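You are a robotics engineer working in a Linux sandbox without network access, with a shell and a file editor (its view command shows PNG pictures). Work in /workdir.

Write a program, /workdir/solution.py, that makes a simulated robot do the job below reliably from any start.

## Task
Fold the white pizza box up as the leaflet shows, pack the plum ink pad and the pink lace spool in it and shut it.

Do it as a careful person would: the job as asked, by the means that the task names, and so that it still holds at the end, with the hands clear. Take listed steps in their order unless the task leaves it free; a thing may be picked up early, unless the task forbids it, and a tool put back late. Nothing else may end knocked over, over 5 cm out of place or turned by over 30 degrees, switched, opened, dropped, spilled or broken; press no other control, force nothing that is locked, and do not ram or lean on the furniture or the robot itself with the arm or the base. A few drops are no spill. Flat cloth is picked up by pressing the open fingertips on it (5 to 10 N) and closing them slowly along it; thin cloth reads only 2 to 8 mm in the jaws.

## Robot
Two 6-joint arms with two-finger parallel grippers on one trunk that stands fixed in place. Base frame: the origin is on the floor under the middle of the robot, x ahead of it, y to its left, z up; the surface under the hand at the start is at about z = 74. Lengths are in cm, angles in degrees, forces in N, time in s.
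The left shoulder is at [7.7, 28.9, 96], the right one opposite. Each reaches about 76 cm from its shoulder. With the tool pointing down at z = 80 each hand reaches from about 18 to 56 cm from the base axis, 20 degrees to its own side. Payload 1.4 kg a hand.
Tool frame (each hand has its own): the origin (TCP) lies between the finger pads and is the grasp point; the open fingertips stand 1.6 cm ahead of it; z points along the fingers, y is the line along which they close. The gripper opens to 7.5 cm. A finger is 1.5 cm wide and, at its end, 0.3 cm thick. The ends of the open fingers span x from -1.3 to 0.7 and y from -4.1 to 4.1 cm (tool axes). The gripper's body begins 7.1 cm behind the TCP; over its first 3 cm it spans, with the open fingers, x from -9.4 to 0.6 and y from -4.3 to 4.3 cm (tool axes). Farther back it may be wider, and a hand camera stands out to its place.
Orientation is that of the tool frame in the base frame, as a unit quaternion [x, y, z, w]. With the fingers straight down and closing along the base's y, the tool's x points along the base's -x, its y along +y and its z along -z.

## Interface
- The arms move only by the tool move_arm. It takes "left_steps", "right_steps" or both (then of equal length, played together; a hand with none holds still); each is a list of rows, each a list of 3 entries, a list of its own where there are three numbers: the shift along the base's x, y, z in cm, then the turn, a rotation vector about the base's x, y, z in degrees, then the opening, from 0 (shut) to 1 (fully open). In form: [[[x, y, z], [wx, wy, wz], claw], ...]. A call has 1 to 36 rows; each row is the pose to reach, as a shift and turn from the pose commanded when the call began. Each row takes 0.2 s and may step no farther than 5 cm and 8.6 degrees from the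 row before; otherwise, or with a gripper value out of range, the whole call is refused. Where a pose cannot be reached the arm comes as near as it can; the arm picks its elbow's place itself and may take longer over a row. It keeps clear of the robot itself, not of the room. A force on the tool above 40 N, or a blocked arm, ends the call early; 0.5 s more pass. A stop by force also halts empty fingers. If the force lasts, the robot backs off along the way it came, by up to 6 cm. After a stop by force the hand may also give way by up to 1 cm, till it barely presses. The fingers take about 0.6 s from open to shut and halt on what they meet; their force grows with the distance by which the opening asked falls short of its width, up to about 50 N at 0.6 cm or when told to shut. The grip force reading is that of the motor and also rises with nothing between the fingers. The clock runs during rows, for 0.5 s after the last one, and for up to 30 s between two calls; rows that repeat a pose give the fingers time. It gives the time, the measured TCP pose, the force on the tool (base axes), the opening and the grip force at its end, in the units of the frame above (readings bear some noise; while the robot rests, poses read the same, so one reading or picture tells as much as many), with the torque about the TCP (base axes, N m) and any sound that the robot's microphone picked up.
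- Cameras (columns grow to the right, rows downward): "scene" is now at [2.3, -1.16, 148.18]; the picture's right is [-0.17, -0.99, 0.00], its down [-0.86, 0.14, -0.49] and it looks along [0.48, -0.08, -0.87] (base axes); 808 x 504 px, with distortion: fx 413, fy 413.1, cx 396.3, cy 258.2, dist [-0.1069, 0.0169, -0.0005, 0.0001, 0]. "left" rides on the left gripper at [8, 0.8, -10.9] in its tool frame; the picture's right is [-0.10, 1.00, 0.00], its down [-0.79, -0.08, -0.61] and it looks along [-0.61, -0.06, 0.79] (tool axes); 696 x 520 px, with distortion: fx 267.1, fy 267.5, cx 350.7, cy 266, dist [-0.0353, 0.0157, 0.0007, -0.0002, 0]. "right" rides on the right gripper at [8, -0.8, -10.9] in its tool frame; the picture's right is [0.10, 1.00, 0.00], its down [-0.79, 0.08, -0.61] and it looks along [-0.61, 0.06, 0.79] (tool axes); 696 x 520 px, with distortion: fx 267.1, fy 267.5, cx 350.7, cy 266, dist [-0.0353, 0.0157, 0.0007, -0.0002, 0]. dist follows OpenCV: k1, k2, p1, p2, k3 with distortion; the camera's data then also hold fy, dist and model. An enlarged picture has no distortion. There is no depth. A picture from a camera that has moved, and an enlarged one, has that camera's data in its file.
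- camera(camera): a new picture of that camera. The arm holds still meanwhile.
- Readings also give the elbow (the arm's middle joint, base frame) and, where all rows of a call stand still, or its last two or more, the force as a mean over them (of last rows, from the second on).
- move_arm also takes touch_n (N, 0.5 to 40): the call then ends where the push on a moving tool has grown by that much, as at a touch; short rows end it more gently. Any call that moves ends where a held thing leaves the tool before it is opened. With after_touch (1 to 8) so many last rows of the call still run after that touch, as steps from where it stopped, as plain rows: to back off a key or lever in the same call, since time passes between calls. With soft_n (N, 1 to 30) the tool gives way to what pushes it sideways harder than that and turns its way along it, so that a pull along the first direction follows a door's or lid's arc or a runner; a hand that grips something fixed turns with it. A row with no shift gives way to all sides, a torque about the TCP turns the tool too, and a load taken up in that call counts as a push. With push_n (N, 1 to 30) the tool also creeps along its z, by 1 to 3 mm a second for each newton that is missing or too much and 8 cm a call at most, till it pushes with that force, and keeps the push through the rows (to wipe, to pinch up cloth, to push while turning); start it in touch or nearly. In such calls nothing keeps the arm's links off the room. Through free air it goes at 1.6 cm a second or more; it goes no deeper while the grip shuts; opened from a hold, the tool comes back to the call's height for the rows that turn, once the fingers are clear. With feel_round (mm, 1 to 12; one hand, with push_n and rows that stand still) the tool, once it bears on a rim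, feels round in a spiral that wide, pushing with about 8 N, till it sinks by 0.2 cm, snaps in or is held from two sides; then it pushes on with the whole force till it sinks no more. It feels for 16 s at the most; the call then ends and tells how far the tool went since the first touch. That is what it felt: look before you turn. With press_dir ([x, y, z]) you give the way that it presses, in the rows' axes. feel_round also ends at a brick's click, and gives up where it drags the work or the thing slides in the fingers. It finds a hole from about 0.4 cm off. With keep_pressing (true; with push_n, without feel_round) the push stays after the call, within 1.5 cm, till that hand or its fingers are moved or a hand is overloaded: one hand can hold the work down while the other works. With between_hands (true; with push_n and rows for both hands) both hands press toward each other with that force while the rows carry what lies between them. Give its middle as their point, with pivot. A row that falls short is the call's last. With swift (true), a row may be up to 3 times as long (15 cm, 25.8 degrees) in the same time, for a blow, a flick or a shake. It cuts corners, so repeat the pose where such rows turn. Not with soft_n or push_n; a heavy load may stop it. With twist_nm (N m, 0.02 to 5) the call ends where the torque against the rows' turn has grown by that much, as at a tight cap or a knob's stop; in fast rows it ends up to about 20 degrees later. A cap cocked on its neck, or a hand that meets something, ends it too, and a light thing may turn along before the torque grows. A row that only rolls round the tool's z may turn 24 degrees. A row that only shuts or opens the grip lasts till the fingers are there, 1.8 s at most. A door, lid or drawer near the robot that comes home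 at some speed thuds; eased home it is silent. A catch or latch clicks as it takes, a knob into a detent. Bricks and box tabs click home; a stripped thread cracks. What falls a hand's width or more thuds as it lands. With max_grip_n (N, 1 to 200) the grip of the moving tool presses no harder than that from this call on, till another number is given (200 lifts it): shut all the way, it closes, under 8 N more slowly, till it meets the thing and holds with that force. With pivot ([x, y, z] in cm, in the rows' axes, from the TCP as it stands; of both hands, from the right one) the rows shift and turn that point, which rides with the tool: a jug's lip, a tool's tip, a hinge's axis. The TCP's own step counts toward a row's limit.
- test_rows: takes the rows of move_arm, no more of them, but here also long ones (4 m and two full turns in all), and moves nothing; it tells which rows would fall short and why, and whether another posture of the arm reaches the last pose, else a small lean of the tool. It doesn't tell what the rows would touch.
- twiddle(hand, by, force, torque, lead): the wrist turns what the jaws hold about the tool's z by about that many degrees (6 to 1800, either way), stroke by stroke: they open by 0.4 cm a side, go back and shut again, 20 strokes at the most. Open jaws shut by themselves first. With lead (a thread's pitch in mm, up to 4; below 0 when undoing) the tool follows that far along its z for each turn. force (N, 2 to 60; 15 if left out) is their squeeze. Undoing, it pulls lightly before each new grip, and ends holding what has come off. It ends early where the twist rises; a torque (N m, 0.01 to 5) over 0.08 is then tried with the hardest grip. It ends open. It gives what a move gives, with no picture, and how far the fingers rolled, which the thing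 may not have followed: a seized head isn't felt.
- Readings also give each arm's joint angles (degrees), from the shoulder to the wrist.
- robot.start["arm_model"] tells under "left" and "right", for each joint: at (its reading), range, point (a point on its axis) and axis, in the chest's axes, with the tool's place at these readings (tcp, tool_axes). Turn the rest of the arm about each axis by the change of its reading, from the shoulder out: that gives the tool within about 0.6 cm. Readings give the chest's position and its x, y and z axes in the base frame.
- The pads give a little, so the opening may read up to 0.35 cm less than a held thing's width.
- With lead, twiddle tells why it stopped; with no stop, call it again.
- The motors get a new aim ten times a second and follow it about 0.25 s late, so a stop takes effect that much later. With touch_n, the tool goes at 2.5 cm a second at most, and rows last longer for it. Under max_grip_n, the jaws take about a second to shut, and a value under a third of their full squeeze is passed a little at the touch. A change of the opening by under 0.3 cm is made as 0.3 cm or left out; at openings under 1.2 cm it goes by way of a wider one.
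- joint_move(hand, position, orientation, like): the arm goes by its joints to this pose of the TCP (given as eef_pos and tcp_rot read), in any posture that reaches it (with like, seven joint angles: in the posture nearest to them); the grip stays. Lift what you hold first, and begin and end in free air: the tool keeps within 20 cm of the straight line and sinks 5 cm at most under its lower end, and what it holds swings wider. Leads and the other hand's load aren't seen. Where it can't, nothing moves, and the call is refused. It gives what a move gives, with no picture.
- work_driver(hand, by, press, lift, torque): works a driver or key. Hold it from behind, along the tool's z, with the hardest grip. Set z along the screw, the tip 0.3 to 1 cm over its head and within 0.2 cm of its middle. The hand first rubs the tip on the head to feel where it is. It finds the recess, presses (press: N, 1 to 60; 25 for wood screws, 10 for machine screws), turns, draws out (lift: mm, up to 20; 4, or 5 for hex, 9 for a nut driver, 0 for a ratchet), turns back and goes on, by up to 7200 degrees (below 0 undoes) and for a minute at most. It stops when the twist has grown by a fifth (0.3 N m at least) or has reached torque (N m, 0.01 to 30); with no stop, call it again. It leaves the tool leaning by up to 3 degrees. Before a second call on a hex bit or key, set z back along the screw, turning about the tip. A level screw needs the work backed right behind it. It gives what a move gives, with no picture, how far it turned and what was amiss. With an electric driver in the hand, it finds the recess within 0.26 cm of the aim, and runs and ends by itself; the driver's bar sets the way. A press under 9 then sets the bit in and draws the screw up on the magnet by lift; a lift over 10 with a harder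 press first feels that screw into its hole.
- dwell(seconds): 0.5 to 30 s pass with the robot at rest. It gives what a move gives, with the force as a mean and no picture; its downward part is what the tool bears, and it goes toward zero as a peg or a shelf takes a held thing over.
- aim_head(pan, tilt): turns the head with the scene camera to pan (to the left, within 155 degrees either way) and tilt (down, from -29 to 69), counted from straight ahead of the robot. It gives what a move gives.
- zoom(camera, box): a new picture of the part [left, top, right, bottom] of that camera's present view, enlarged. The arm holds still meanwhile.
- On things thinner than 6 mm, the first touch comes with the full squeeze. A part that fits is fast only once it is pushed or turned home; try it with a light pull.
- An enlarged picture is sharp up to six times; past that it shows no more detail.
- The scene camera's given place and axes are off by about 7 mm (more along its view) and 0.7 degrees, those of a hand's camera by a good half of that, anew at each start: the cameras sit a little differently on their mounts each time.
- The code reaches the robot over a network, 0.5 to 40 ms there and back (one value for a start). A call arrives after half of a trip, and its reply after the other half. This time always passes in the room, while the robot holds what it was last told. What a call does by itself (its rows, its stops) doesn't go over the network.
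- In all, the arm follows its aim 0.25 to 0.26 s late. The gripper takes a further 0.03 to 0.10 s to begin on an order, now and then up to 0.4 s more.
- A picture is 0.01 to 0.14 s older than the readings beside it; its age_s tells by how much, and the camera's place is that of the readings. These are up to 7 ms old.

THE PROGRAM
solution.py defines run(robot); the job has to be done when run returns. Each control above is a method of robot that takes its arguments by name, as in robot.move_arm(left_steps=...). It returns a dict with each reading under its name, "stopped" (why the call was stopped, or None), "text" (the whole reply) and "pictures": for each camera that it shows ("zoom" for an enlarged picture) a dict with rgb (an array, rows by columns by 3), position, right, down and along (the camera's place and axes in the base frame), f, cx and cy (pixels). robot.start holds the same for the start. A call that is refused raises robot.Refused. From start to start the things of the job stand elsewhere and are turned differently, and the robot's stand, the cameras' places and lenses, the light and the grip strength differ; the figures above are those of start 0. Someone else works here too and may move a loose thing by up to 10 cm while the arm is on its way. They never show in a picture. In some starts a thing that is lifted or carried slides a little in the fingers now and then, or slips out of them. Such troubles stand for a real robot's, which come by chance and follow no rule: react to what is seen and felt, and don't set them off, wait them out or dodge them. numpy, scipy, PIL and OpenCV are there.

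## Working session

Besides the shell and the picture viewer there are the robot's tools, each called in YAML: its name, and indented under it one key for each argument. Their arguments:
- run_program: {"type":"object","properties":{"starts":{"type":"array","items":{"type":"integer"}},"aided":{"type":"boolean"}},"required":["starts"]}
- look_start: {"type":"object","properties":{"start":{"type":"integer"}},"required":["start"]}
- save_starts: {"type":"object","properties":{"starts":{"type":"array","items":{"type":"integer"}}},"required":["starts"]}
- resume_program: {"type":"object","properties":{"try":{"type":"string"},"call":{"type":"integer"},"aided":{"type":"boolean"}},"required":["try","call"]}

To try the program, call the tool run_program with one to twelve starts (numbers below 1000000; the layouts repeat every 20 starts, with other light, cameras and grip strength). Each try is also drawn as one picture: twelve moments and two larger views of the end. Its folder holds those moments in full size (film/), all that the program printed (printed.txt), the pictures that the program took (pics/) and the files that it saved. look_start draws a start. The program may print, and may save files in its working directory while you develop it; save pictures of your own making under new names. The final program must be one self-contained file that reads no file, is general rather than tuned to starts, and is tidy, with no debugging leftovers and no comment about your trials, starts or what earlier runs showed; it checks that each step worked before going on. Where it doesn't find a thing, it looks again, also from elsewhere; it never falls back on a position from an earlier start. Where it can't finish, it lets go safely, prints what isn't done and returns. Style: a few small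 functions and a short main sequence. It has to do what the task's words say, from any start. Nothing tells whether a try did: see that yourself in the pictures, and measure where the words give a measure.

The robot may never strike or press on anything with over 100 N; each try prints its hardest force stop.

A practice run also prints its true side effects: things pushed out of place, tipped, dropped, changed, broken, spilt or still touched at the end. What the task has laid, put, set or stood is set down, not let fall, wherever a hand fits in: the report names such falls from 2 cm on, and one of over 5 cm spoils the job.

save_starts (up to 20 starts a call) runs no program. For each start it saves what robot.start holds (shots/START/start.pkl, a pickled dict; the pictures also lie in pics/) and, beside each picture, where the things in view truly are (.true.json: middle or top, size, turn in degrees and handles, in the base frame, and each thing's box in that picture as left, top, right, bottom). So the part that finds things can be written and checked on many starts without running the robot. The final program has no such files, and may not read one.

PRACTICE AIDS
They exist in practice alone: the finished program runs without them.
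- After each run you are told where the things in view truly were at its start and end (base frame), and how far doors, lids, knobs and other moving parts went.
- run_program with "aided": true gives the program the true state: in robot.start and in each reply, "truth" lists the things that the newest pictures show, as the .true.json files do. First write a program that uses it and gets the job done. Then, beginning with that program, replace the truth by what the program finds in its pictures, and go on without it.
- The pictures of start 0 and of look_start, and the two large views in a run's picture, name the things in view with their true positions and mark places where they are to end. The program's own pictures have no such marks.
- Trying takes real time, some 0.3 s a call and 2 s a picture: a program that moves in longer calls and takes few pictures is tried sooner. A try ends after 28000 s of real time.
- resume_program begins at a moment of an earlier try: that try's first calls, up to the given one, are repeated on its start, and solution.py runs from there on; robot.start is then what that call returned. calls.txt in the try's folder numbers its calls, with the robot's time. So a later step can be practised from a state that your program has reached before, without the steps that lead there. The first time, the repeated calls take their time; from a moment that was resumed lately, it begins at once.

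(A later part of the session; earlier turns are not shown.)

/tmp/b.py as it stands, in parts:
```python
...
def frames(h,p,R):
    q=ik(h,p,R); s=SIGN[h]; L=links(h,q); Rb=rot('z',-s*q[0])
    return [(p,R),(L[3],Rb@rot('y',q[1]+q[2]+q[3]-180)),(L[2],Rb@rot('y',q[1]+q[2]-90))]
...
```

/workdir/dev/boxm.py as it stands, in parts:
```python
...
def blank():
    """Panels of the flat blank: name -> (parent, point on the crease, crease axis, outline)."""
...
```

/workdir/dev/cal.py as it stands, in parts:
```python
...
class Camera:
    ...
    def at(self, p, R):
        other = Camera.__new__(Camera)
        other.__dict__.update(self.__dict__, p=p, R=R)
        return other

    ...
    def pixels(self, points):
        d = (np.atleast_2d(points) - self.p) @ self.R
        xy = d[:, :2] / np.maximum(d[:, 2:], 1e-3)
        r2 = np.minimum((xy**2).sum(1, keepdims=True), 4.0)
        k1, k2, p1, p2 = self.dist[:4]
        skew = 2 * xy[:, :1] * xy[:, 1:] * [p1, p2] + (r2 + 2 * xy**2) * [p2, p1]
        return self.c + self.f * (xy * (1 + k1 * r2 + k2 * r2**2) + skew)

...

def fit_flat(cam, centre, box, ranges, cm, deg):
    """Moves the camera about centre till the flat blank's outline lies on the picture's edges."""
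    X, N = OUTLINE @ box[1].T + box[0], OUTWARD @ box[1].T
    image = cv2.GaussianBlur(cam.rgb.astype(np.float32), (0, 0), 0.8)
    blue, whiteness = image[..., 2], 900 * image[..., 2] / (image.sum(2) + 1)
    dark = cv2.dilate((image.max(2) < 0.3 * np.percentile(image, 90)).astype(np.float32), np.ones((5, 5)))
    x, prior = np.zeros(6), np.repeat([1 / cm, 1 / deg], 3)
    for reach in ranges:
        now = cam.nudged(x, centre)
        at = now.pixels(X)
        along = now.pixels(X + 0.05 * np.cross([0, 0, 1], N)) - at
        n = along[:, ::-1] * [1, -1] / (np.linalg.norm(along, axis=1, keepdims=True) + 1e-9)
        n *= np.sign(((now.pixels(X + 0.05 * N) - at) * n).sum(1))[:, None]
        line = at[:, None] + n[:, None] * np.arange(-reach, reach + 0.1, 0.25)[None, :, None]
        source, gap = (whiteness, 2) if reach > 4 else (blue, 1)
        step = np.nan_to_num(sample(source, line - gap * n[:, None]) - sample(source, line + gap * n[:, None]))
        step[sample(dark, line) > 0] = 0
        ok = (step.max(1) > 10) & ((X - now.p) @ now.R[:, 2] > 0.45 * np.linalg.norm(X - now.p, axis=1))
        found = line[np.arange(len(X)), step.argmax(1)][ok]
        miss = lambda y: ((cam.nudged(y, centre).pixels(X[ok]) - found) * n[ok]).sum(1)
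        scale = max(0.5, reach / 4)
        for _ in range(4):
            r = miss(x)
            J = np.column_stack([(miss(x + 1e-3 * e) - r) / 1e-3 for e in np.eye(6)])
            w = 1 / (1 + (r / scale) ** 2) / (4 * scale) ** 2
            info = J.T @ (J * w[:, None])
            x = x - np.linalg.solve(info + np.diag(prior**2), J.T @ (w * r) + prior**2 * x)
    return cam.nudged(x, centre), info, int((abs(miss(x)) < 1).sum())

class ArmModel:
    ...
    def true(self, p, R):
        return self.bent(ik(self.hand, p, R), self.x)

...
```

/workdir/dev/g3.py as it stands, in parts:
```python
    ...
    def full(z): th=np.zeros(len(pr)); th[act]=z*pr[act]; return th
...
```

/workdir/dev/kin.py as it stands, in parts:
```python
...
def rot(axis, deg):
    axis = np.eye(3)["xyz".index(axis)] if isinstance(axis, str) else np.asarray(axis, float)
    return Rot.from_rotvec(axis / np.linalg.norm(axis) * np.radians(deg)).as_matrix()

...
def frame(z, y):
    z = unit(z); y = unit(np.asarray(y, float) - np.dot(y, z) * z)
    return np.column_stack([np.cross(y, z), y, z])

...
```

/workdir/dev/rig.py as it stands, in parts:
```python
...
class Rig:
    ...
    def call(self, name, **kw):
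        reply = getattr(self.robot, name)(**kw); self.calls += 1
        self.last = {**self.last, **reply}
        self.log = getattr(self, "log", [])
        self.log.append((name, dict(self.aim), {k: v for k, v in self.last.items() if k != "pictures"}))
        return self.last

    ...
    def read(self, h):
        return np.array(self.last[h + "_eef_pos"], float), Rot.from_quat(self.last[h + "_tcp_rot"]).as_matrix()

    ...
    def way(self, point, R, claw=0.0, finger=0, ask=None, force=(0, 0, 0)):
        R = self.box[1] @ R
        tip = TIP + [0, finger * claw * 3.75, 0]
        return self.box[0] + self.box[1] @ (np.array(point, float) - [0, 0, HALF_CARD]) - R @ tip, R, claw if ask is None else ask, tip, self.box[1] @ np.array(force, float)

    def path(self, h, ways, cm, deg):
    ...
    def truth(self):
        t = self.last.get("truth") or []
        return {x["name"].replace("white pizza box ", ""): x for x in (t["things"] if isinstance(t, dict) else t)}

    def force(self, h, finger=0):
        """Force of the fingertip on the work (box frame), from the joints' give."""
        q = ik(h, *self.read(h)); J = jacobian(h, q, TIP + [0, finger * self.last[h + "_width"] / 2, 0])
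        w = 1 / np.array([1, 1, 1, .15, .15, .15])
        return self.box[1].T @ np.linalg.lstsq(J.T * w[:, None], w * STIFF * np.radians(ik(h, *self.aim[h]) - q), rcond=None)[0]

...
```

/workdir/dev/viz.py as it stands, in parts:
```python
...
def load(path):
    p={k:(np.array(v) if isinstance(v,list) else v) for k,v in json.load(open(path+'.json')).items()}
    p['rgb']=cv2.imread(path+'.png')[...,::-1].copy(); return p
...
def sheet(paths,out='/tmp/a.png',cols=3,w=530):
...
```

View /tmp/a.png

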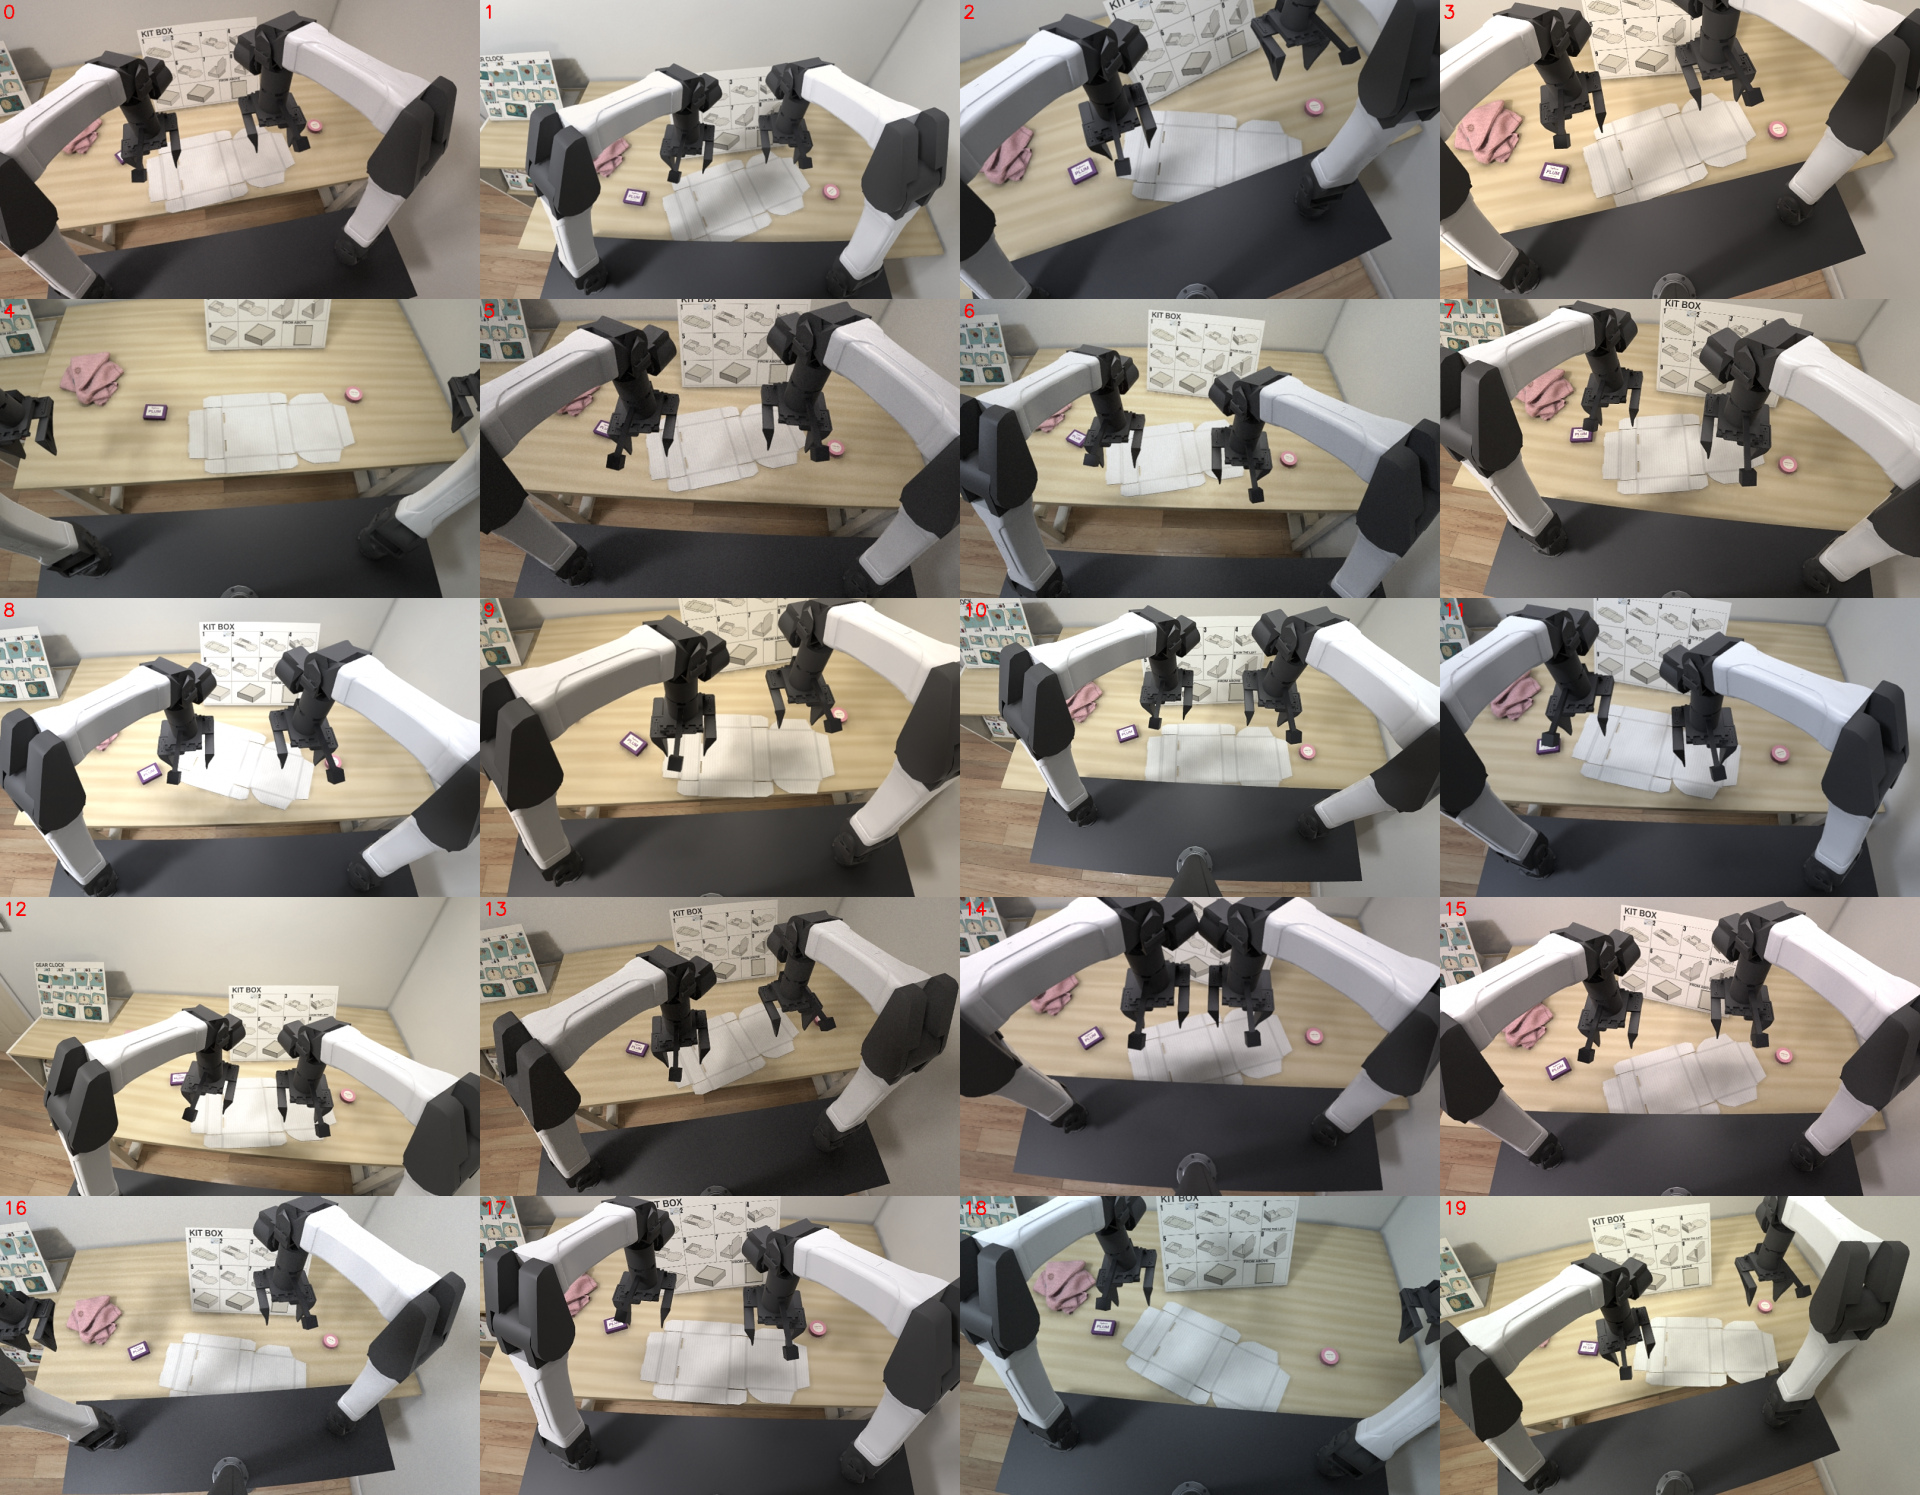

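```bash
cd /workdir && python3 - <<'E'
import sys; sys.path.insert(0,'dev')
from viz import *
T=json.load(open('shots/16/pics/000_scene.true.json')); T=T['things'] if isinstance(T,dict) else T
for t in T:
    if 'leaflet' in t['name'] or 'pad' in t['name'] or 'spool' in t['name']: print(t)
import glob
for i in range(20):
    for f in glob.glob(f'shots/{i}/pics/*.true.json'):
        T=json.load(open(f)); T=T['things'] if isinstance(T,dict) else T
        for t in T:
            if 'leaflet' in t['name']: print(i,f[-20:],t['centre'],t.get('yaw'),t.get('size'))
G={}; exec(''.join(open('dev/'+f).read()+'\n' for f in['kin.py','boxm.py','cal.py']),G)
ims=[]
for i in range(20):
    s=pickle.load(open(f'shots/{i}/start.pkl','rb')); cam=G['Camera'](s['pictures']['scene'])
    T=json.load(open(f'shots/{i}/pics/000_scene.true.json')); T=T['things'] if isinstance(T,dict) else T
    b=[t for t in T if t['name']=='white pizza box'][0]; box=(np.array([*b['centre'][:2],74.14]),rot('z',b['yaw']+180))
    cam,_,hits=G['fit_flat'](cam,box[0],box,[8,4,2],1,1)
    X,Y=np.meshgrid(np.arange(80,10,-.25),np.arange(50,-50,-.25),indexing='ij')
    P=cam.pixels(np.c_[X.ravel(),Y.ravel(),np.full(X.size,74)]).astype(np.float32).reshape(*X.shape,2)
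    im=cv2.remap(cam.rgb,P[...,0],P[...,1],cv2.INTER_LINEAR)
    for x in range(20,80,10): cv2.line(im,(0,(80-x)*4),(400,(80-x)*4),(255,0,0) if x==50 else (0,120,255),1)
    cv2.line(im,(200,0),(200,280),(0,120,255),1); cv2.putText(im,str(i),(5,30),0,1,(255,0,0),2); ims.append(im)
sheet(ims,cols=5,w=400)
E
```

```text
{'name': 'plum ink pad', 'centre': [36.3, 30.7, 74.8], 'size': [7.0, 5.0, 1.7], 'yaw': -66.0, 'tilt': 0, 'foot_top_z': [74.0, 75.7], 'box': [215, 244, 253, 278]}
{'name': 'pink lace spool', 'centre': [35.5, -39.2, 74.9], 'size': [5.4, 5.4, 1.8], 'yaw': -123.0, 'tilt': 0, 'foot_top_z': [74.0, 75.8], 'box': [542, 232, 569, 258]}
{'name': 'kit box leaflet', 'centre': [59.3, -10.2, 87.3], 'size': [42.0, 19.3, 26.5], 'yaw': -96.0, 'tilt': 0, 'foot_top_z': [74.0, 100.5], 'box': [310, 53, 527, 203]}
16 /000_scene.true.json [59.3, -10.2, 87.3] -96.0 [42.0, 19.3, 26.5]
16 /000_right.true.json [59.3, -10.2, 87.3] -96.0 [42.0, 19.3, 26.5]
16 s/000_left.true.json [59.3, -10.2, 87.3] -96.0 [42.0, 19.3, 26.5]
```

View /tmp/a.png

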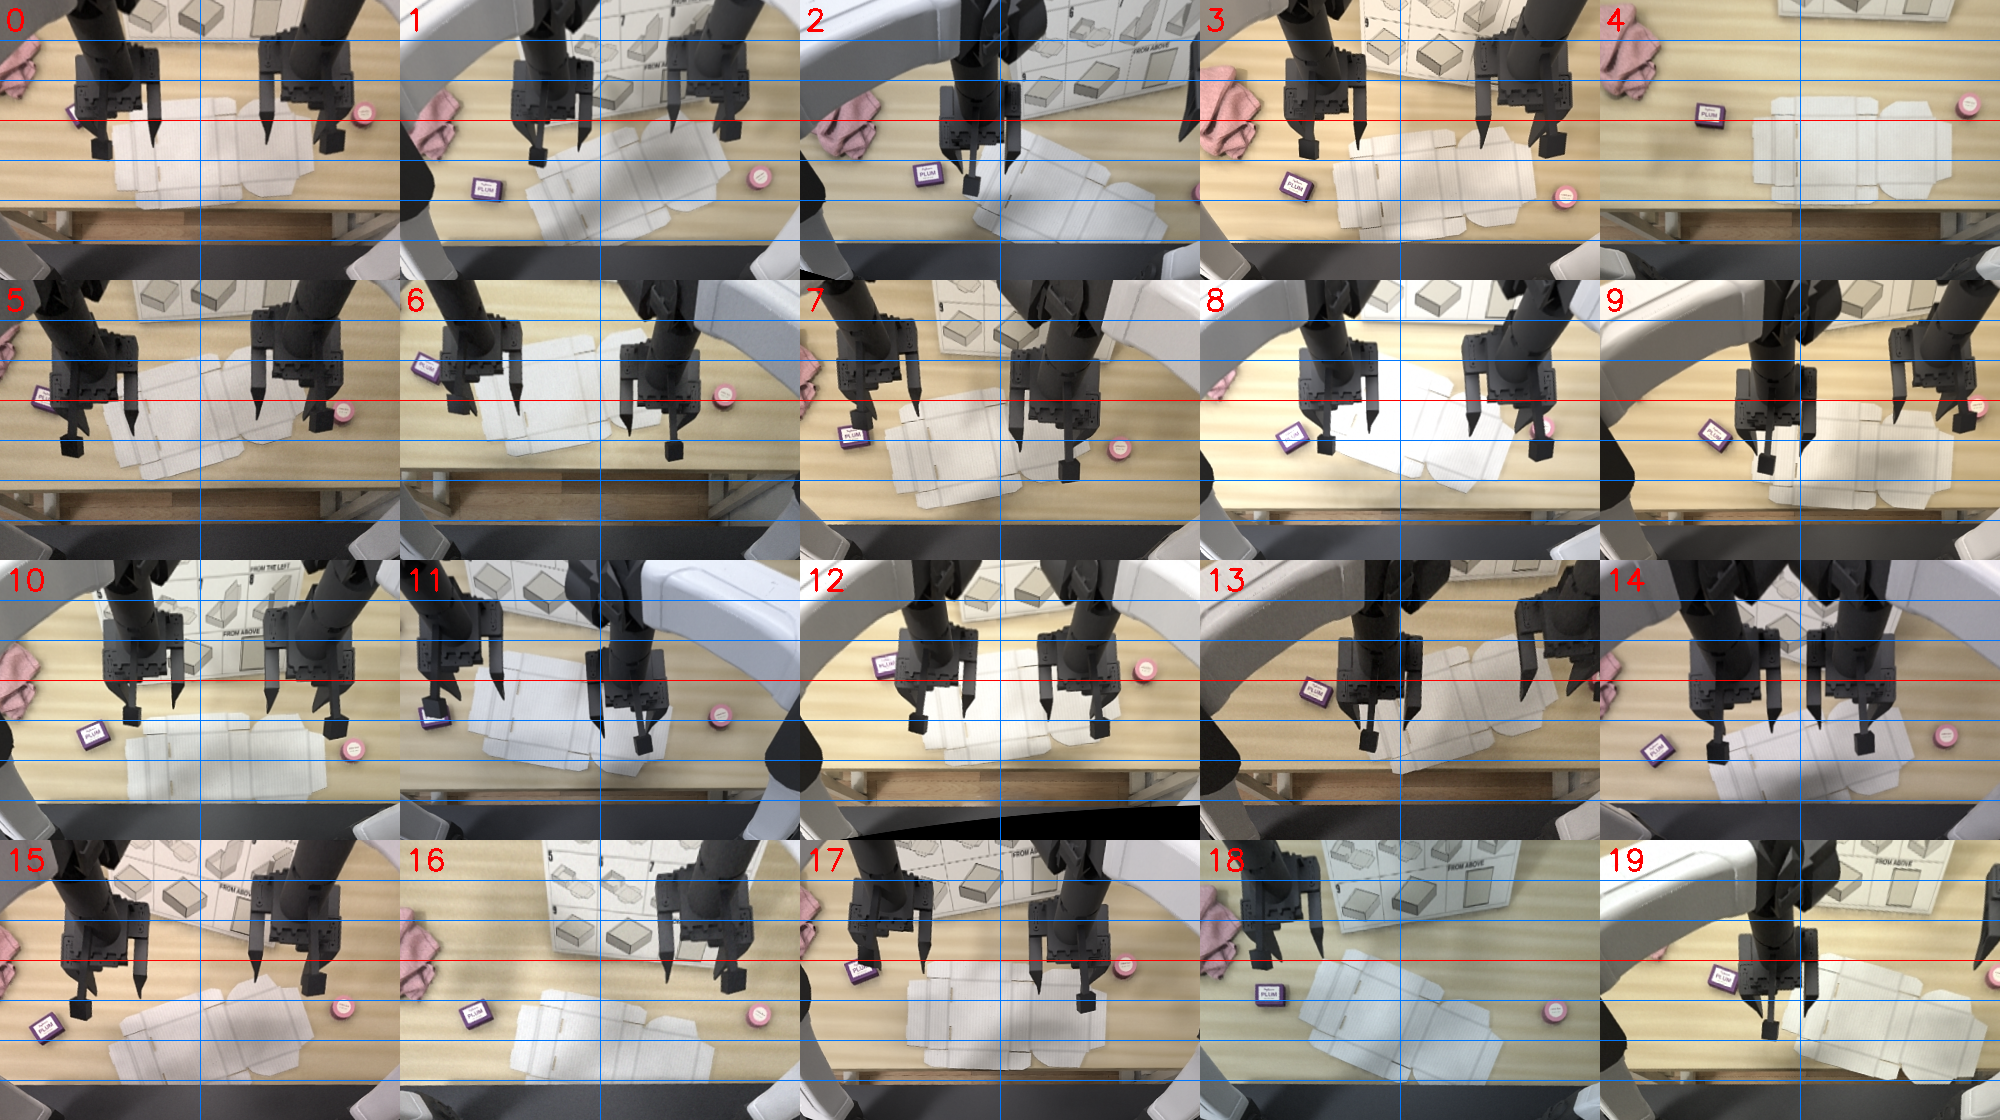

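```bash
cd /workdir
python3 - <<'E'
import numpy as np,pickle
np.set_printoptions(precision=1,suppress=True,linewidth=200)
print(np.load('dev/coll.npy')); B=np.load('dev/body.npz'); print(B['s'],B['plate'])
for i in range(20):
    s=pickle.load(open(f'shots/{i}/start.pkl','rb')); print(i,np.array(s['left_eef_pos']),np.array(s['right_eef_pos']),np.array(s['left_joint angles'])[[0,6]],np.array(s['right_joint angles'])[[0,6]])
print(s['text'][:1500])
E
grep -h "stopped in row\|heard" runs/041*/printed.txt runs/05*/printed.txt | sort | uniq | head
```

```text
[[  0.    3.8   1.3  19.3   1.1]
 [  0.   -0.3  -2.8  13.3   0.7]
 [  0.   -3.6   5.5  10.2   0.8]
 [  0.   -3.4  -3.2   8.3   1.6]
 [  0.    1.4   3.5  10.1   0.8]
 [  0.    3.1  -3.   10.4   0.2]
 [  0.   13.4   0.9   5.1   0.9]
 [  0.    0.8  -1.8   3.    1.8]
 [  1.    7.7   3.4  -1.7   0.6]
 [  1.    0.2   0.2  -0.    4.3]
 [  1.    5.    0.2   0.6   4.4]
 [  2.    0.6   2.4   0.4   3.6]
 [  2.    0.1  -1.2  -1.1   4.5]
 [  2.   -4.9   0.4  -1.8   4.2]
 [  2.  -13.5   0.2  -1.2   3.9]]
[[  0.   -0.6   0.4  -0.4   2.1]
 [  0.    0.2  -1.3  -3.5   1.2]
 [  0.   -7.3  -0.2  -5.6   3. ]
 [  0.   -7.8  -2.7  -8.1   2.3]
 [  0.   -0.7   3.3  -7.    1.8]
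 [  0.    0.1  -3.   -6.7   1.3]
 [  0.    8.7   0.8 -12.    2. ]
 [  0.   -4.4  -0.2 -11.5   3.3]
 [  0.   -5.1   0.1 -14.9   3.6]
 [  1.    0.1  -0.3   0.6   4. ]
 [  2.    0.   -0.   -0.    4. ]] [15.8 85.6 16. ]
0 [31.4 11.4 97.8] [ 30.1 -14.5 101.6] [31.9 31.6] [28.4 28.1]
1 [32.5  7.4 95.3] [ 35.8 -16.7  95.3] [36.  35.7] [21.1 20.8]
2 [27.4  2.  95.3] [ 30.5 -34.5 100.1] [47.5 47.3] [-9.  -9.4]
3 [31.7 10.9 95.4] [ 28.7 -17.  101.5] [32.5 32.3] [25.4 25.2]
4 [28.6 42.9 95.3] [ 28.8 -56.8  95.3] [-25.3 -25.1] [-44.4 -44.1]
5 [29.5 15.8 98.9] [ 30.7 -13.2 101.3] [27.1 26.9] [30.  29.7]
6 [35.2 18.  95.3] [ 31.8 -10.   95.3] [19.5 19.1] [33.4 33.3]
7 [34.5 19.2 95.3] [ 26.1  -7.5 100.2] [18.  17.8] [42.3 41.9]
8 [32.   9.9 95.4] [ 29.2 -16.1 100.6] [33.5 33.3] [26.7 26.5]
9 [27.3  2.6 95.4] [ 33.5 -21.   95.4] [46.9 46.6] [15.7 15.4]
10 [32.1  9.1 95.3] [ 29.1 -16.2  99.6] [34.3 34.1] [26.6 26.3]
11 [33.  21.5 97.5] [27.2 -3.3 95.3] [15.  14.8] [46.2 46.1]
12 [31.8 10.3 95.3] [ 31.2 -11.8  95.3] [33.  32.7] [31.3 31.1]
13 [27.3  2.8 98. ] [ 31.6 -23.8  99.7] [46.8 46.5] [11.6 11.5]
14 [ 25.3   9.9 100.7] [26.5 -7.2 99.3] [40.2 39.9] [42.7 42.4]
15 [29.9 14.8 97.5] [ 30.9 -12.7 100.2] [28.1 27.8] [30.4 30.1]
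16 [ 26.3  46.  101.1] [ 29.9 -14.8 101.8] [-32.7 -32.5] [28.1 27.8]
17 [35.7 17.3 95.3] [ 31.7 -10.9  95.3] [20.7 20.5] [32.6 32.3]
18 [37.7 18.5 95.3] [ 33.5 -51.4  95.3] [17.6 17.3] [-33.6 -33.4]
19 [27.3  2.4 95.3] [ 33.6 -34.8  98.6] [47.1 46.8] [-8.4 -8.7]
t: 0.0
left_eef_pos: [27.31, 2.44, 95.3]
left_tcp_rot: [0.003, 1.0, -0.001, 0.003]
left_wrist_force: [-1.2, 0.3, -0.5]
left_moment: [-0.04, -0.02, 0.01]
left_width: 7.5
left_grip_force: 0.1
left_joint angles: [47.1, 23.1, 0.0, 82.7, 73.8, 90.2, 46.8]
left_elbow: [14.41, 20.9, 120.3]
right_eef_pos: [33.56, -34.77, 98.64]
right_tcp_rot: [-0.003, 1.0, -0.003, 0.002]
right_wrist_force: [0.1, 0.3, 0.4]
right_moment: [-0.03, -0.02, -0.02]
right_width: 7.5
right_grip_force: 0.1
right_joint angles: [-8.4, 10.9, 0.0, 91.1, 77.7, 90.2, -8.7]
right_elbow: [12.9, -31.0, 121.91]
chest position: [0.0, 0.02, 95.99]
chest axes: [[1.0, 0.0, 0.0], [0.0, 1.0, 0.0], [0.0, 0.0, 1.0]]
head pan, tilt: [-15.1, 64.1]
SOUND heard: click, click
STOPPED stopped in row 20 (right hand): the arm was blocked (arm near the robot's body); the commanded pose is now the measured one []
STOPPED stopped in row 26 (right hand): the force on the tool passed its limit at 46 N (the readings are from after the stop); the commanded pose is now the measured one []
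STOPPED stopped in row 3 (left hand): the held thing left the tool; the commanded pose is now the measured one []
STOPPED stopped in row 4 (left hand): the held thing left the tool; the commanded pose is now the measured one []
STOPPED stopped in row 4 (right hand): the force on the tool passed its limit at 42 N (the readings are from after the stop); the commanded pose is now the measured one []
STOPPED stopped in row 4 (right hand): the force on the tool passed its limit at 54 N (the readings are from after the stop); the commanded pose is now the measured one []
STOPPED stopped in row 5 (left hand): the force on the tool passed its limit at 40 N (the readings are from after the stop); the commanded pose is now the measured one []
```

```bash
mkdir -p /workdir/src && cd /workdir && cat > src/a_geometry.py <<'E'
"""Folds a flat pizza box blank, packs an ink pad and a lace spool in it and shuts it.

Lengths are in cm, angles in degrees, forces in N. The box frame has its origin under the middle
of the box's floor, u away from the robot, v toward the front wall (the robot's left) and w up.
"""
import copy
import math
from collections import namedtuple

import cv2
import numpy as np
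from scipy.ndimage import map_coordinates
from scipy.optimize import least_squares

TABLE = 74.0
CARD = 0.28
X, Y, UP = np.eye(3)


class Unfinished(Exception):
    """A step of the job cannot be done."""


# ---------------------------------------------------------------- geometry

def cs(angle):
    return math.cos(math.radians(angle)), math.sin(math.radians(angle))


def unit(vector):
    return np.asarray(vector, float) / np.linalg.norm(vector)


def turn(vector):
    """Rotation matrix of a rotation vector in degrees."""
    return cv2.Rodrigues(np.radians(np.asarray(vector, float)))[0]


def turn_of(R):
    skew = np.array([R[2, 1] - R[1, 2], R[0, 2] - R[2, 0], R[1, 0] - R[0, 1]]) / 2
    sine = math.hypot(*skew)
    return skew * math.degrees(math.atan2(sine, (np.trace(R) - 1) / 2)) / max(sine, 1e-12)


def box_at(x, y, yaw):
    """The box frame of a box that lies at this place on the table."""
    return np.array([x, y, TABLE]), turn(yaw * UP)


def place_of(box):
    return np.array([box[0][0], box[0][1], math.degrees(math.atan2(box[1][1, 0], box[1][0, 0]))])


def cut_pattern():
    """The blank's panels: name -> (parent, point on the crease, crease axis, outline lying flat)."""
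    def mirrored(half):
        return half + [(-u, v) for u, v in half[::-1]]

    panels = {
        "floor": (None, (0, 0), X, mirrored([(8.65, -7.9), (8.65, 7.9)])),
        "front": ("floor", (0, 7.9), X, mirrored([(8.75, 7.9), (8.75, 12.72)])),
        "top": ("front", (0, 12.72), X, mirrored([(8.38, 12.72), (8.35, 13.4)])),
        "inner": ("top", (0, 13.4), X, mirrored([(8.35, 13.4), (8.08, 17.95), (6.5, 17.95), (6.3, 18.25),
                                                 (3.2, 18.25), (3.0, 17.95)])),
        "back": ("floor", (0, -7.9), -X, mirrored([(8.65, -12.7), (8.65, -7.9)])),
        "lid": ("back", (0, -12.7), -X, mirrored([(8.22, -27.47), (8.22, -12.7)])),
        "flap": ("lid", (0, -27.5), -X, mirrored([(6.55, -31.38), (7.7, -27.5)])),
    }
    wall = [(8.65, -7.58), (13.45, -7.58), (13.45, 7.58), (8.65, 7.58)]
    front_ear = [(8.95, 7.58), (13.25, 7.58), (13.25, 11.6), (12.3, 13.53), (8.95, 13.53)]
    back_ear = [(8.95, -13.03), (12.27, -13.03), (13.25, -11.1), (13.25, -7.58), (8.95, -7.58)]
    wing = [(8.22, -26.62), (12.15, -25.2), (12.15, -17.6), (11.0, -15.4), (9.8, -14.0), (8.9, -13.4), (8.22, -13.3)]
    for s, side in SIDE.items():
        for name, parent, point, axis, outline in (
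                (side, "floor", (s * 8.65, 0), -s * Y, wall),
                (side + " front ear", side, (0, 7.58), X, front_ear),
                (side + " back ear", side, (0, -7.58), -X, back_ear),
                (side + " wing", "lid", (s * 8.2, 0), -s * Y, wing)):
            panels[name] = (parent, point, axis, [(s * u, v) for u, v in outline][::s])
    return panels


SIDE = {1: "far", -1: "near"}
PANELS = cut_pattern()


def folded(angles):
    """Rotation and shift that take each flat panel to its place in the box frame."""
    placed = {None: (np.eye(3), CARD / 2 * UP)}
    for name, (parent, point, axis, _) in PANELS.items():
        R, p = turn(axis * angles.get(name, 0.0)), np.array([*point, 0.0])
        placed[name] = (placed[parent][0] @ R, placed[parent][0] @ (p - R @ p) + placed[parent][1])
    del placed[None]
    return placed


def corners(box, angles):
    points = [np.array(PANELS[name][3]) @ R[:, :2].T + t for name, (R, t) in folded(angles).items()]
    return np.vstack(points) @ box[1].T + box[0]


# ---------------------------------------------------------------- the arms

HANDS = ("left", "right")
SIGN = {"left": 1, "right": -1}
OTHER = {"left": "right", "right": "left"}
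DOWN = np.diag([-1.0, 1.0, -1.0])
LIMITS = np.array([[-148, 173], [-88, 118], [22, 169], [-88, 88], [2, 178], [-118, 118]], float)
WRIST_TO_TCP = np.array([4.4, 0.0, 16.63])
TIP = np.array([0.62, 0.0, 1.52])
SERVO = np.array([330, 345, 360, 14, 12, 10])        # N m / rad; this give shows in the readings
FLEX = np.array([1600, 2100, 1100, 105, 115, 100])   # N m / rad; this give does not
OPEN = 7.5

# Spheres (frame, x, y, z, radius); the frames are the tool's, the wrist's and the forearm's.
ARM_SPHERES = np.array([
    [0, -0.6, 1.3, 2.7, 1.1], [0, -4.7, -2.8, -3.3, 0.7], [0, -8.0, 5.5, -6.4, 0.8], [0, -7.8, -3.2, -8.3, 1.6],
    [0, -3.0, 3.5, -6.5, 0.8], [0, -1.3, -3.0, -6.2, 0.2], [0, 9.0, 0.9, -11.5, 0.9], [0, -3.6, -1.8, -13.6, 1.8],
    [1, 7.7, 3.4, -1.7, 0.6], [1, 0.2, 0.2, 0.0, 4.3], [1, 5.0, 0.2, 0.6, 4.4], [2, 0.6, 2.4, 0.4, 3.6],
    [2, 0.1, -1.2, -1.1, 4.5], [2, -4.9, 0.4, -1.8, 4.2], [2, -13.5, 0.2, -1.2, 3.9]])
HAND_SPHERES = np.array([
    [0, -0.6, 0.4, -0.4, 2.1], [0, 0.2, -1.3, -3.5, 1.2], [0, -7.3, -0.2, -5.6, 3.0], [0, -7.8, -2.7, -8.1, 2.3],
    [0, -0.7, 3.3, -7.0, 1.8], [0, 0.1, -3.0, -6.7, 1.3], [0, 8.7, 0.8, -12.0, 2.0], [0, -4.4, -0.2, -11.5, 3.3],
    [0, -5.1, 0.1, -14.9, 3.6], [1, 0.1, -0.3, 0.6, 4.0], [2, 0.0, 0.0, 0.0, 4.0]])
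FINGER_SPHERES = np.array([[0, 0, 0, 1.0, 0.5], [0, -1.2, 0.3, -1.5, 1.3], [0, -1, 0.9, -4.5, 1.6], [0, -7, 0.9, -4.5, 1.6]])
TRUNK_CORNER = np.array([15.8, 85.6])                # x and z of the trunk's front top edge

Links = namedtuple("Links", "p R frames points axes")


def links(hand, q):
    """Forward kinematics."""
    s = SIGN[hand]
    foot, base = np.array([6, 30 * s, 96.0]), turn(-s * q[0] * UP)
    fore, pitch = base @ turn((q[1] + q[2] - 90) * Y), base @ turn((q[1] + q[2] + q[3] - 180) * Y)
    shoulder = foot + 2 * base[:, 0]
    elbow = shoulder + base @ turn(q[1] * Y) @ [0, 0, 26.4]
    knuckle = elbow + fore @ [24.5, 0, 6.0]
    wrist = knuckle - 7.4 * pitch[:, 2]
    yawed = pitch @ turn(s * (q[4] - 90) * X)
    R = yawed @ turn(s * q[5] * UP) @ DOWN
    p = wrist + R @ WRIST_TO_TCP
    return Links(p, R, ((p, R), (wrist, pitch), (knuckle, fore)), (foot, shoulder, elbow, knuckle, wrist, wrist),
                 (-s * UP, base[:, 1], base[:, 1], base[:, 1], s * pitch[:, 0], s * yawed[:, 2]))


def joints(hand, p, R):
    """Inverse kinematics; beyond its reach the arm is stretched out."""
    s = SIGN[hand]
    w = p - R @ WRIST_TO_TCP - [6, 30 * s, 96]
    heading = math.degrees(math.atan2(w[1], w[0]))
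    M = turn(-heading * UP) @ R @ DOWN
    pitch = math.atan2(M[0, 2], M[2, 2])
    r, z = math.hypot(w[0], w[1]) - 2 + 7.4 * math.sin(pitch), w[2] + 7.4 * math.cos(pitch)
    upper, lower = 26.4, math.hypot(24.5, 6)
    d = min(max(math.hypot(r, z), 2.0), upper + lower - 1e-6)
    shoulder = math.atan2(r, z) - math.acos((upper**2 + d**2 - lower**2) / (2 * upper * d))
    elbow = math.pi - math.acos((upper**2 + lower**2 - d**2) / (2 * upper * lower)) + math.atan2(6, 24.5)
    return np.degrees([-s * math.radians(heading), shoulder, elbow, pitch + math.pi - shoulder - elbow,
                       math.pi / 2 - s * math.asin(np.clip(M[1, 2], -1, 1)), s * math.atan2(M[1, 0], M[1, 1])])


def torques(hand, q, tip, force):
    """Joint torques that press the tool's point tip on something with this force."""
    arm = links(hand, q)
    return np.cross(arm.axes, arm.p + arm.R @ tip - np.array(arm.points)) @ force / 100


def spheres(table, frames):
    return np.array([frames[int(row[0])][0] + frames[int(row[0])][1] @ row[1:4] for row in table]), table[:, 4]


def gap_between(a, b):
    return (np.linalg.norm(a[0][:, None] - b[0], axis=2) - a[1][:, None] - b[1]).min()


def attitude(azimuth, lean=0.0, tilt=0.0):
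    """Tool pointing down with its camera toward azimuth, leaning that way and tilted sideways."""
    return turn(azimuth * UP) @ turn(tilt * X) @ turn(lean * Y) @ np.diag([1.0, -1.0, -1.0])


def facing(azimuth, lean, tilt, toward):
    """Attitude with the gripper's body tilted toward a direction, and the finger on that side."""
    finger = int(np.sign(attitude(azimuth)[:, 1] @ toward))
    return attitude(azimuth, lean, finger * tilt), finger


class ArmModel:
    """Where the tool and its camera truly are, for a pose as the motors read it.

    The parameters are the foot's shift (3) and lean (2), the joints' offsets (6) and sag (4)
    and the camera's shift (3) and turn (3) on its mount.
    """
    MEAN = np.r_[np.zeros(11), 0.25, 0.55, 0.9, -0.5, np.zeros(6)]
    SPREAD = np.r_[2, 2, 2, 0.7, 1.2, 2, 2, 2, 4, 3, 3, 0.15, 0.2, 0.2, 0.3, 0.35, 0.35, 0.35, 0.4, 0.4, 0.4]

    def __init__(self, hand):
        self.hand, self.x = hand, self.MEAN.copy()

    def tool(self, q, x=None):
        x = self.x if x is None else x
        wrist = -cs(q[1] + q[2] + q[3] - 180)[1]
        elbow = 0.7 * cs(q[1] + q[2] - 104)[0] + 0.3 * wrist
        sag = x[11:15] * [cs(q[1])[1] + elbow, elbow, wrist, cs(q[4] - 90)[1]]
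        arm = links(self.hand, q + x[5:11] + np.r_[0, sag, 0])
        foot, lean = np.array([6, 30 * SIGN[self.hand], 92.0]), turn([x[3], x[4], 0])
        return foot + x[:3] + lean @ (arm.p - foot), lean @ arm.R

    def order(self, way):
        """The pose to command so that the tool truly gets to this way point and presses as asked."""
        p, R = way.p, way.R
        for _ in range(3):
            got_p, got_R = self.tool(joints(self.hand, p, R))
            p, R = p + way.p - got_p, way.R @ got_R.T @ R
        if not way.force.any():
            return p, R
        q = joints(self.hand, p, R)
        return links(self.hand, q + np.degrees(torques(self.hand, q, way.tip, way.force) * (1 / SERVO + 1 / FLEX)))[:2]

    def mounted(self, cam, read, tool, x):
        p, R = read[1].T @ (cam.p - read[0]) + x[15:18], turn(x[18:]) @ read[1].T @ cam.R
        return cam.at(tool[0] + tool[1] @ p, tool[1] @ R)

    def camera(self, cam, read):
        return self.mounted(cam, read, self.tool(joints(self.hand, *read)), self.x)

    def learn(self, fingertips, views):
        """Fits the model to sights of the hand's own fingertips and of the flat blank."""
        def residuals(z):
            x = self.MEAN + z * self.SPREAD
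            out = [z]
            for cam, read, points, pixels in fingertips:
                out.append((self.mounted(cam, read, (np.zeros(3), np.eye(3)), x).pixels(points) - pixels).ravel() / 0.5)
            for cam, read, q, seen, centre, weight in views:
                now = self.mounted(cam, read, self.tool(q, x), x)
                R = now.R @ seen.R.T
                out.append(weight @ np.r_[now.p - centre - R @ (seen.p - centre), turn_of(R)])
            return np.concatenate(out)

        result = least_squares(residuals, (self.x - self.MEAN) / self.SPREAD, loss="soft_l1", f_scale=2.5, max_nfev=8)
        self.x = self.MEAN + result.x * self.SPREAD
        return result.fun[len(self.x):]
E
python3 - <<'E'
import numpy as np,time
O={}; exec(''.join(open('/workdir/dev/'+f).read()+'\n' for f in['kin.py','boxm.py','cal.py','rig.py']),O)
N={}; exec(open('/workdir/src/a_geometry.py').read(),N)
r=np.random.default_rng(0); e=0
for h in('left','right'):
  for i in range(200):
    q=r.uniform([-60,-30,40,-60,30,-100],[60,60,150,60,150,100]); a=O['links'](h,q); b=N['links'](h,q)
    q2=N['joints'](h,b.p,b.R); q1=O['ik'](h,a[4],a[5])
    if q1 is None: continue
    f=r.normal(size=3); t=N['TIP']
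    e=max(e,abs(a[4]-b.p).max(),abs(a[5]-b.R).max(),abs(q1-q2).max(),abs(O['jacobian'](h,q,t).T@f-N['torques'](h,q,t,f)).max(),abs(O['turn_of'](b.R)-N['turn_of'](b.R)).max())
print(e)
t=time.time()
for i in range(1000): N['links']('left',q)
print(time.time()-t); t=time.time()
for i in range(1000): N['joints']('left',b.p,b.R)
print(time.time()-t)
E
grep -h "^held\|^pre#\|^down#" runs/036*/printed.txt runs/037*/printed.txt runs/039*/printed.txt | cut -c1-150; sed -n 1,60p runs/041*/printed.txt | cut -c1-170;  sed -n 1,60p runs/040*/printed.txt | cut -c1-170
```

```text
0.00015193656561546254
0.10498595237731934
0.03185749053955078
down#6 L[0.11 3.98 0.32] f[0.6 -0.8 -10. ]|11 w0.0 R[0.01 -14.87 0.4 ] f[0.6 0.7 -11.8]|14 w0.0 box[0. 0. -0.] -2 t0 
held#10 L[6.78 -0.07 0.03] f[-6.2 1.8 -16.4]|20 w0.0 box[-0.1 -0. -0. ] -1 t0 
pre#13 R[-13.51 -0.83 0.01] f[12.9 5.8 -12.3]|19 w6.1 box[0. 0. -0.] -1 t0 
held#21 R[-6.07 0.16 0.37] f[5.2 -0.9 -18.4]|22 w0.0 box[0.2 0.1 -0. ] -2 t0 near=20
pre#24 L[13.8 -0.17 0.01] f[-14.3 2.5 -1.6]|13 w6.1 box[-0. 0.1 -0. ] -2 t0 near=20
held#36 L[2.09 1.05 0.09] f[-6.1 0.9 -17.5]|20 w0.0 box[-0.3 0.1 -0. ] -2 t0 far=84 near=20 fFe=-7 fBe=-7
pre#86 L[-0.12 17.94 0.05] f[2. -8.9 -8.3]|12 w6.1 box[0. 0. -0.] -2 t0 far=85 near=82 fFe=83 nFe=83 fBe=82 nBe=83
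pre#84 L[-0.1 17.89 0.08] f[2.4 -8.8 -9.3]|11 w6.1 box[0. 0. -0.] -2 t0 far=85 near=82 fFe=83 nFe=83 fBe=82 nBe=83
STOPPED stopped in row 3 (left hand): the held thing left the tool; the commanded pose is now the measured one []
o=1.7 grip=0.5#107 L[-1.65 6.84 1.26] f[0. 0. 0.]|1 w1.7 box[-0.1 0.5 -0. ] -1 t0 far=89 near=89 fFe=90 nFe=90 fBe=82 nBe=83 front=90 top=78 inner=101
o=1.3 grip=0.0#108 L[-1.6 7.27 1.04] f[-0.1 -0. 1.2]|2 w1.3 box[-0.1 0.5 -0. ] -1 t0 
SOUND heard: click, click
o=0.9 grip=5.9#109 L[-1.57 7.6 1.04] f[-0.1 -0.4 1.1]|3 w0.9 box[-0.1 0.5 0.1] -1 t0 top=80
o=0.55 grip=38.5#110 L[-1.57 7.61 1.05] f[-0.1 -0.4 0.9]|2 w0.9 box[-0.1 0.5 0.1] -1 t0 
t: 318.0
left_eef_pos: [38.63, 13.33, 77.84]
left_tcp_rot: [-0.001, 0.981, -0.041, 0.189]
left_wrist_force: [-1.2, 1.3, 0.6]
left_mean force: [-1.57, 1.28, -0.03]
left_moment: [-0.1, 0.04, 0.08]
left_width: 0.87
left_grip_force: 38.5
left_joint angles: [26.5, 26.3, 0.0, 122.7, 9.4, 95.4, 25.7]
left_elbow: [18.3, 23.9, 119.69]
right_eef_pos: [39.77, 3.05, 76.12]
right_tcp_rot: [-0.661, 0.688, 0.22, 0.202]
right_wrist_force: [-1.4, -1.4, 2.8]
right_mean force: [-0.55, -1.34, 4.26]
right_moment: [0.0, -0.02, -0.02]
right_width: 0.0
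right_grip_force: 7.7
right_joint angles: [38.5, 45.5, 0.0, 95.9, 15.8, 63.0, -43.6]
right_elbow: [22.29, -17.01, 114.47]
left joints allow a turn about the tool's z of: [150.0, -90.0]
chest position: [0.01, 0.02, 95.99]
chest axes: [[1.0, 0.0, 0.0], [0.0, 1.0, 0.0], [0.0, 0.0, 1.0]]
head pan, tilt: [5.0, 63.0]
MARK pinched 110
released#111 box[-0.1 0.5 -0. ] -1 t0 inner=100
released#112 box[-0.1 0.5 -0. ] -1 t0 
end#117 box[-0.1 0.5 0.1] -1 t0 
MARK rolled 117
at#93 L[-1.11 7.98 7.02] f[1.1 -4.2 -3. ]|3 w6.0 box[0. 0. -0.] -2 t0 far=82 near=80 fFe=88 nFe=88 fBe=82 nBe=83 front=84 top=26 inner=3
top=40#94 L[-1.07 6.27 6.62] f[-0.9 -3.2 -3.6]|5 w7.0 box[0. 0. -0.] -2 t0 fFe=98 nFe=98 front=91 top=43 inner=6
top=55#95 L[-1.04 5.97 6.21] f[-1. -4.3 -9.5]|11 w7.0 box[0. 0. -0.] -2 t0 fFe=101 nFe=100 top=48 inner=13
top=70#96 L[-1.01 5.78 5.81] f[-0.5 -3.3 -15.5]|16 w7.0 box[0. 0. -0.] -2 t0 near=82 fFe=100 inner=28
top=85#97 L[-0.82 6.34 4.56] f[-3. 4.8 -10. ]|10 w7.0 box[0. 0. -0.] -2 t0 far=89 near=89 fFe=89 nFe=89 front=86 top=85 inner=37
top=92#98 L[-1.06 6.95 3.56] f[-5.4 10.9 -3.2]|11 w7.0 box[-0.1 0.2 -0. ] -1 t0 front=89 top=97 inner=60
dwelt#99 L[-1.2 7.08 3.47] f[-5.1 10.2 -3.5]|11 w7.0 box[-0.1 0.3 -0. ] -1 t0 
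MARK pressed 99
inner=15#100 L[-3.33 5.94 3.26] f[-1.5 2.3 -0.3]|2 w6.0 box[-0.1 0.5 -0. ] -1 t0 top=91 inner=49
inner=25#101 L[-3.28 5.85 2.73] f[1.2 -1.3 -6.6]|5 w6.0 box[-0.1 0.5 -0. ] -1 t0 inner=54
inner=35#102 L[-3.23 5.84 1.95] f[1.9 -1.4 -7.6]|11 w6.0 box[-0.1 0.5 -0. ] -1 t0 top=93 inner=57
MARK slid 102
inner=45#103 L[-2.72 5.51 1.94] f[1.2 0.1 -3.7]|3 w3.7 box[-0.1 0.5 -0. ] -1 t0 inner=53
inner=60#104 L[-2.57 5.76 1.7 ] f[1.9 -0.2 -6.1]|3 w2.9 box[-0.1 0.5 -0. ] -1 t0 inner=58
inner=72#105 L[-2.64 6.35 1.37] f[1.9 0.2 -4. ]|5 w2.2 box[-0.1 0.5 -0. ] -1 t0 inner=67
inner=82#106 L[-2.67 6.27 1.36] f[2.7 0.5 -5.8]|6 w2.2 box[-0.1 0.5 -0. ] -1 t0 top=91 inner=70
MARK nearly 106
pinched#107 L[-2.62 6.63 1.38] f[4.3 -1.1 -10.8]|9 w1.9 box[-0.1 0.5 -0. ] -1 t0 top=81 inner=83
MARK pinched 107
pulled#108 L[-2.53 6.63 1.27] f[4.5 -2.3 -24.3]|26 w1.9 box[-0.1 0.5 -0. ] -1 t0 
released#109 box[-0.1 0.5 -0. ] -1 t0 inner=72
```

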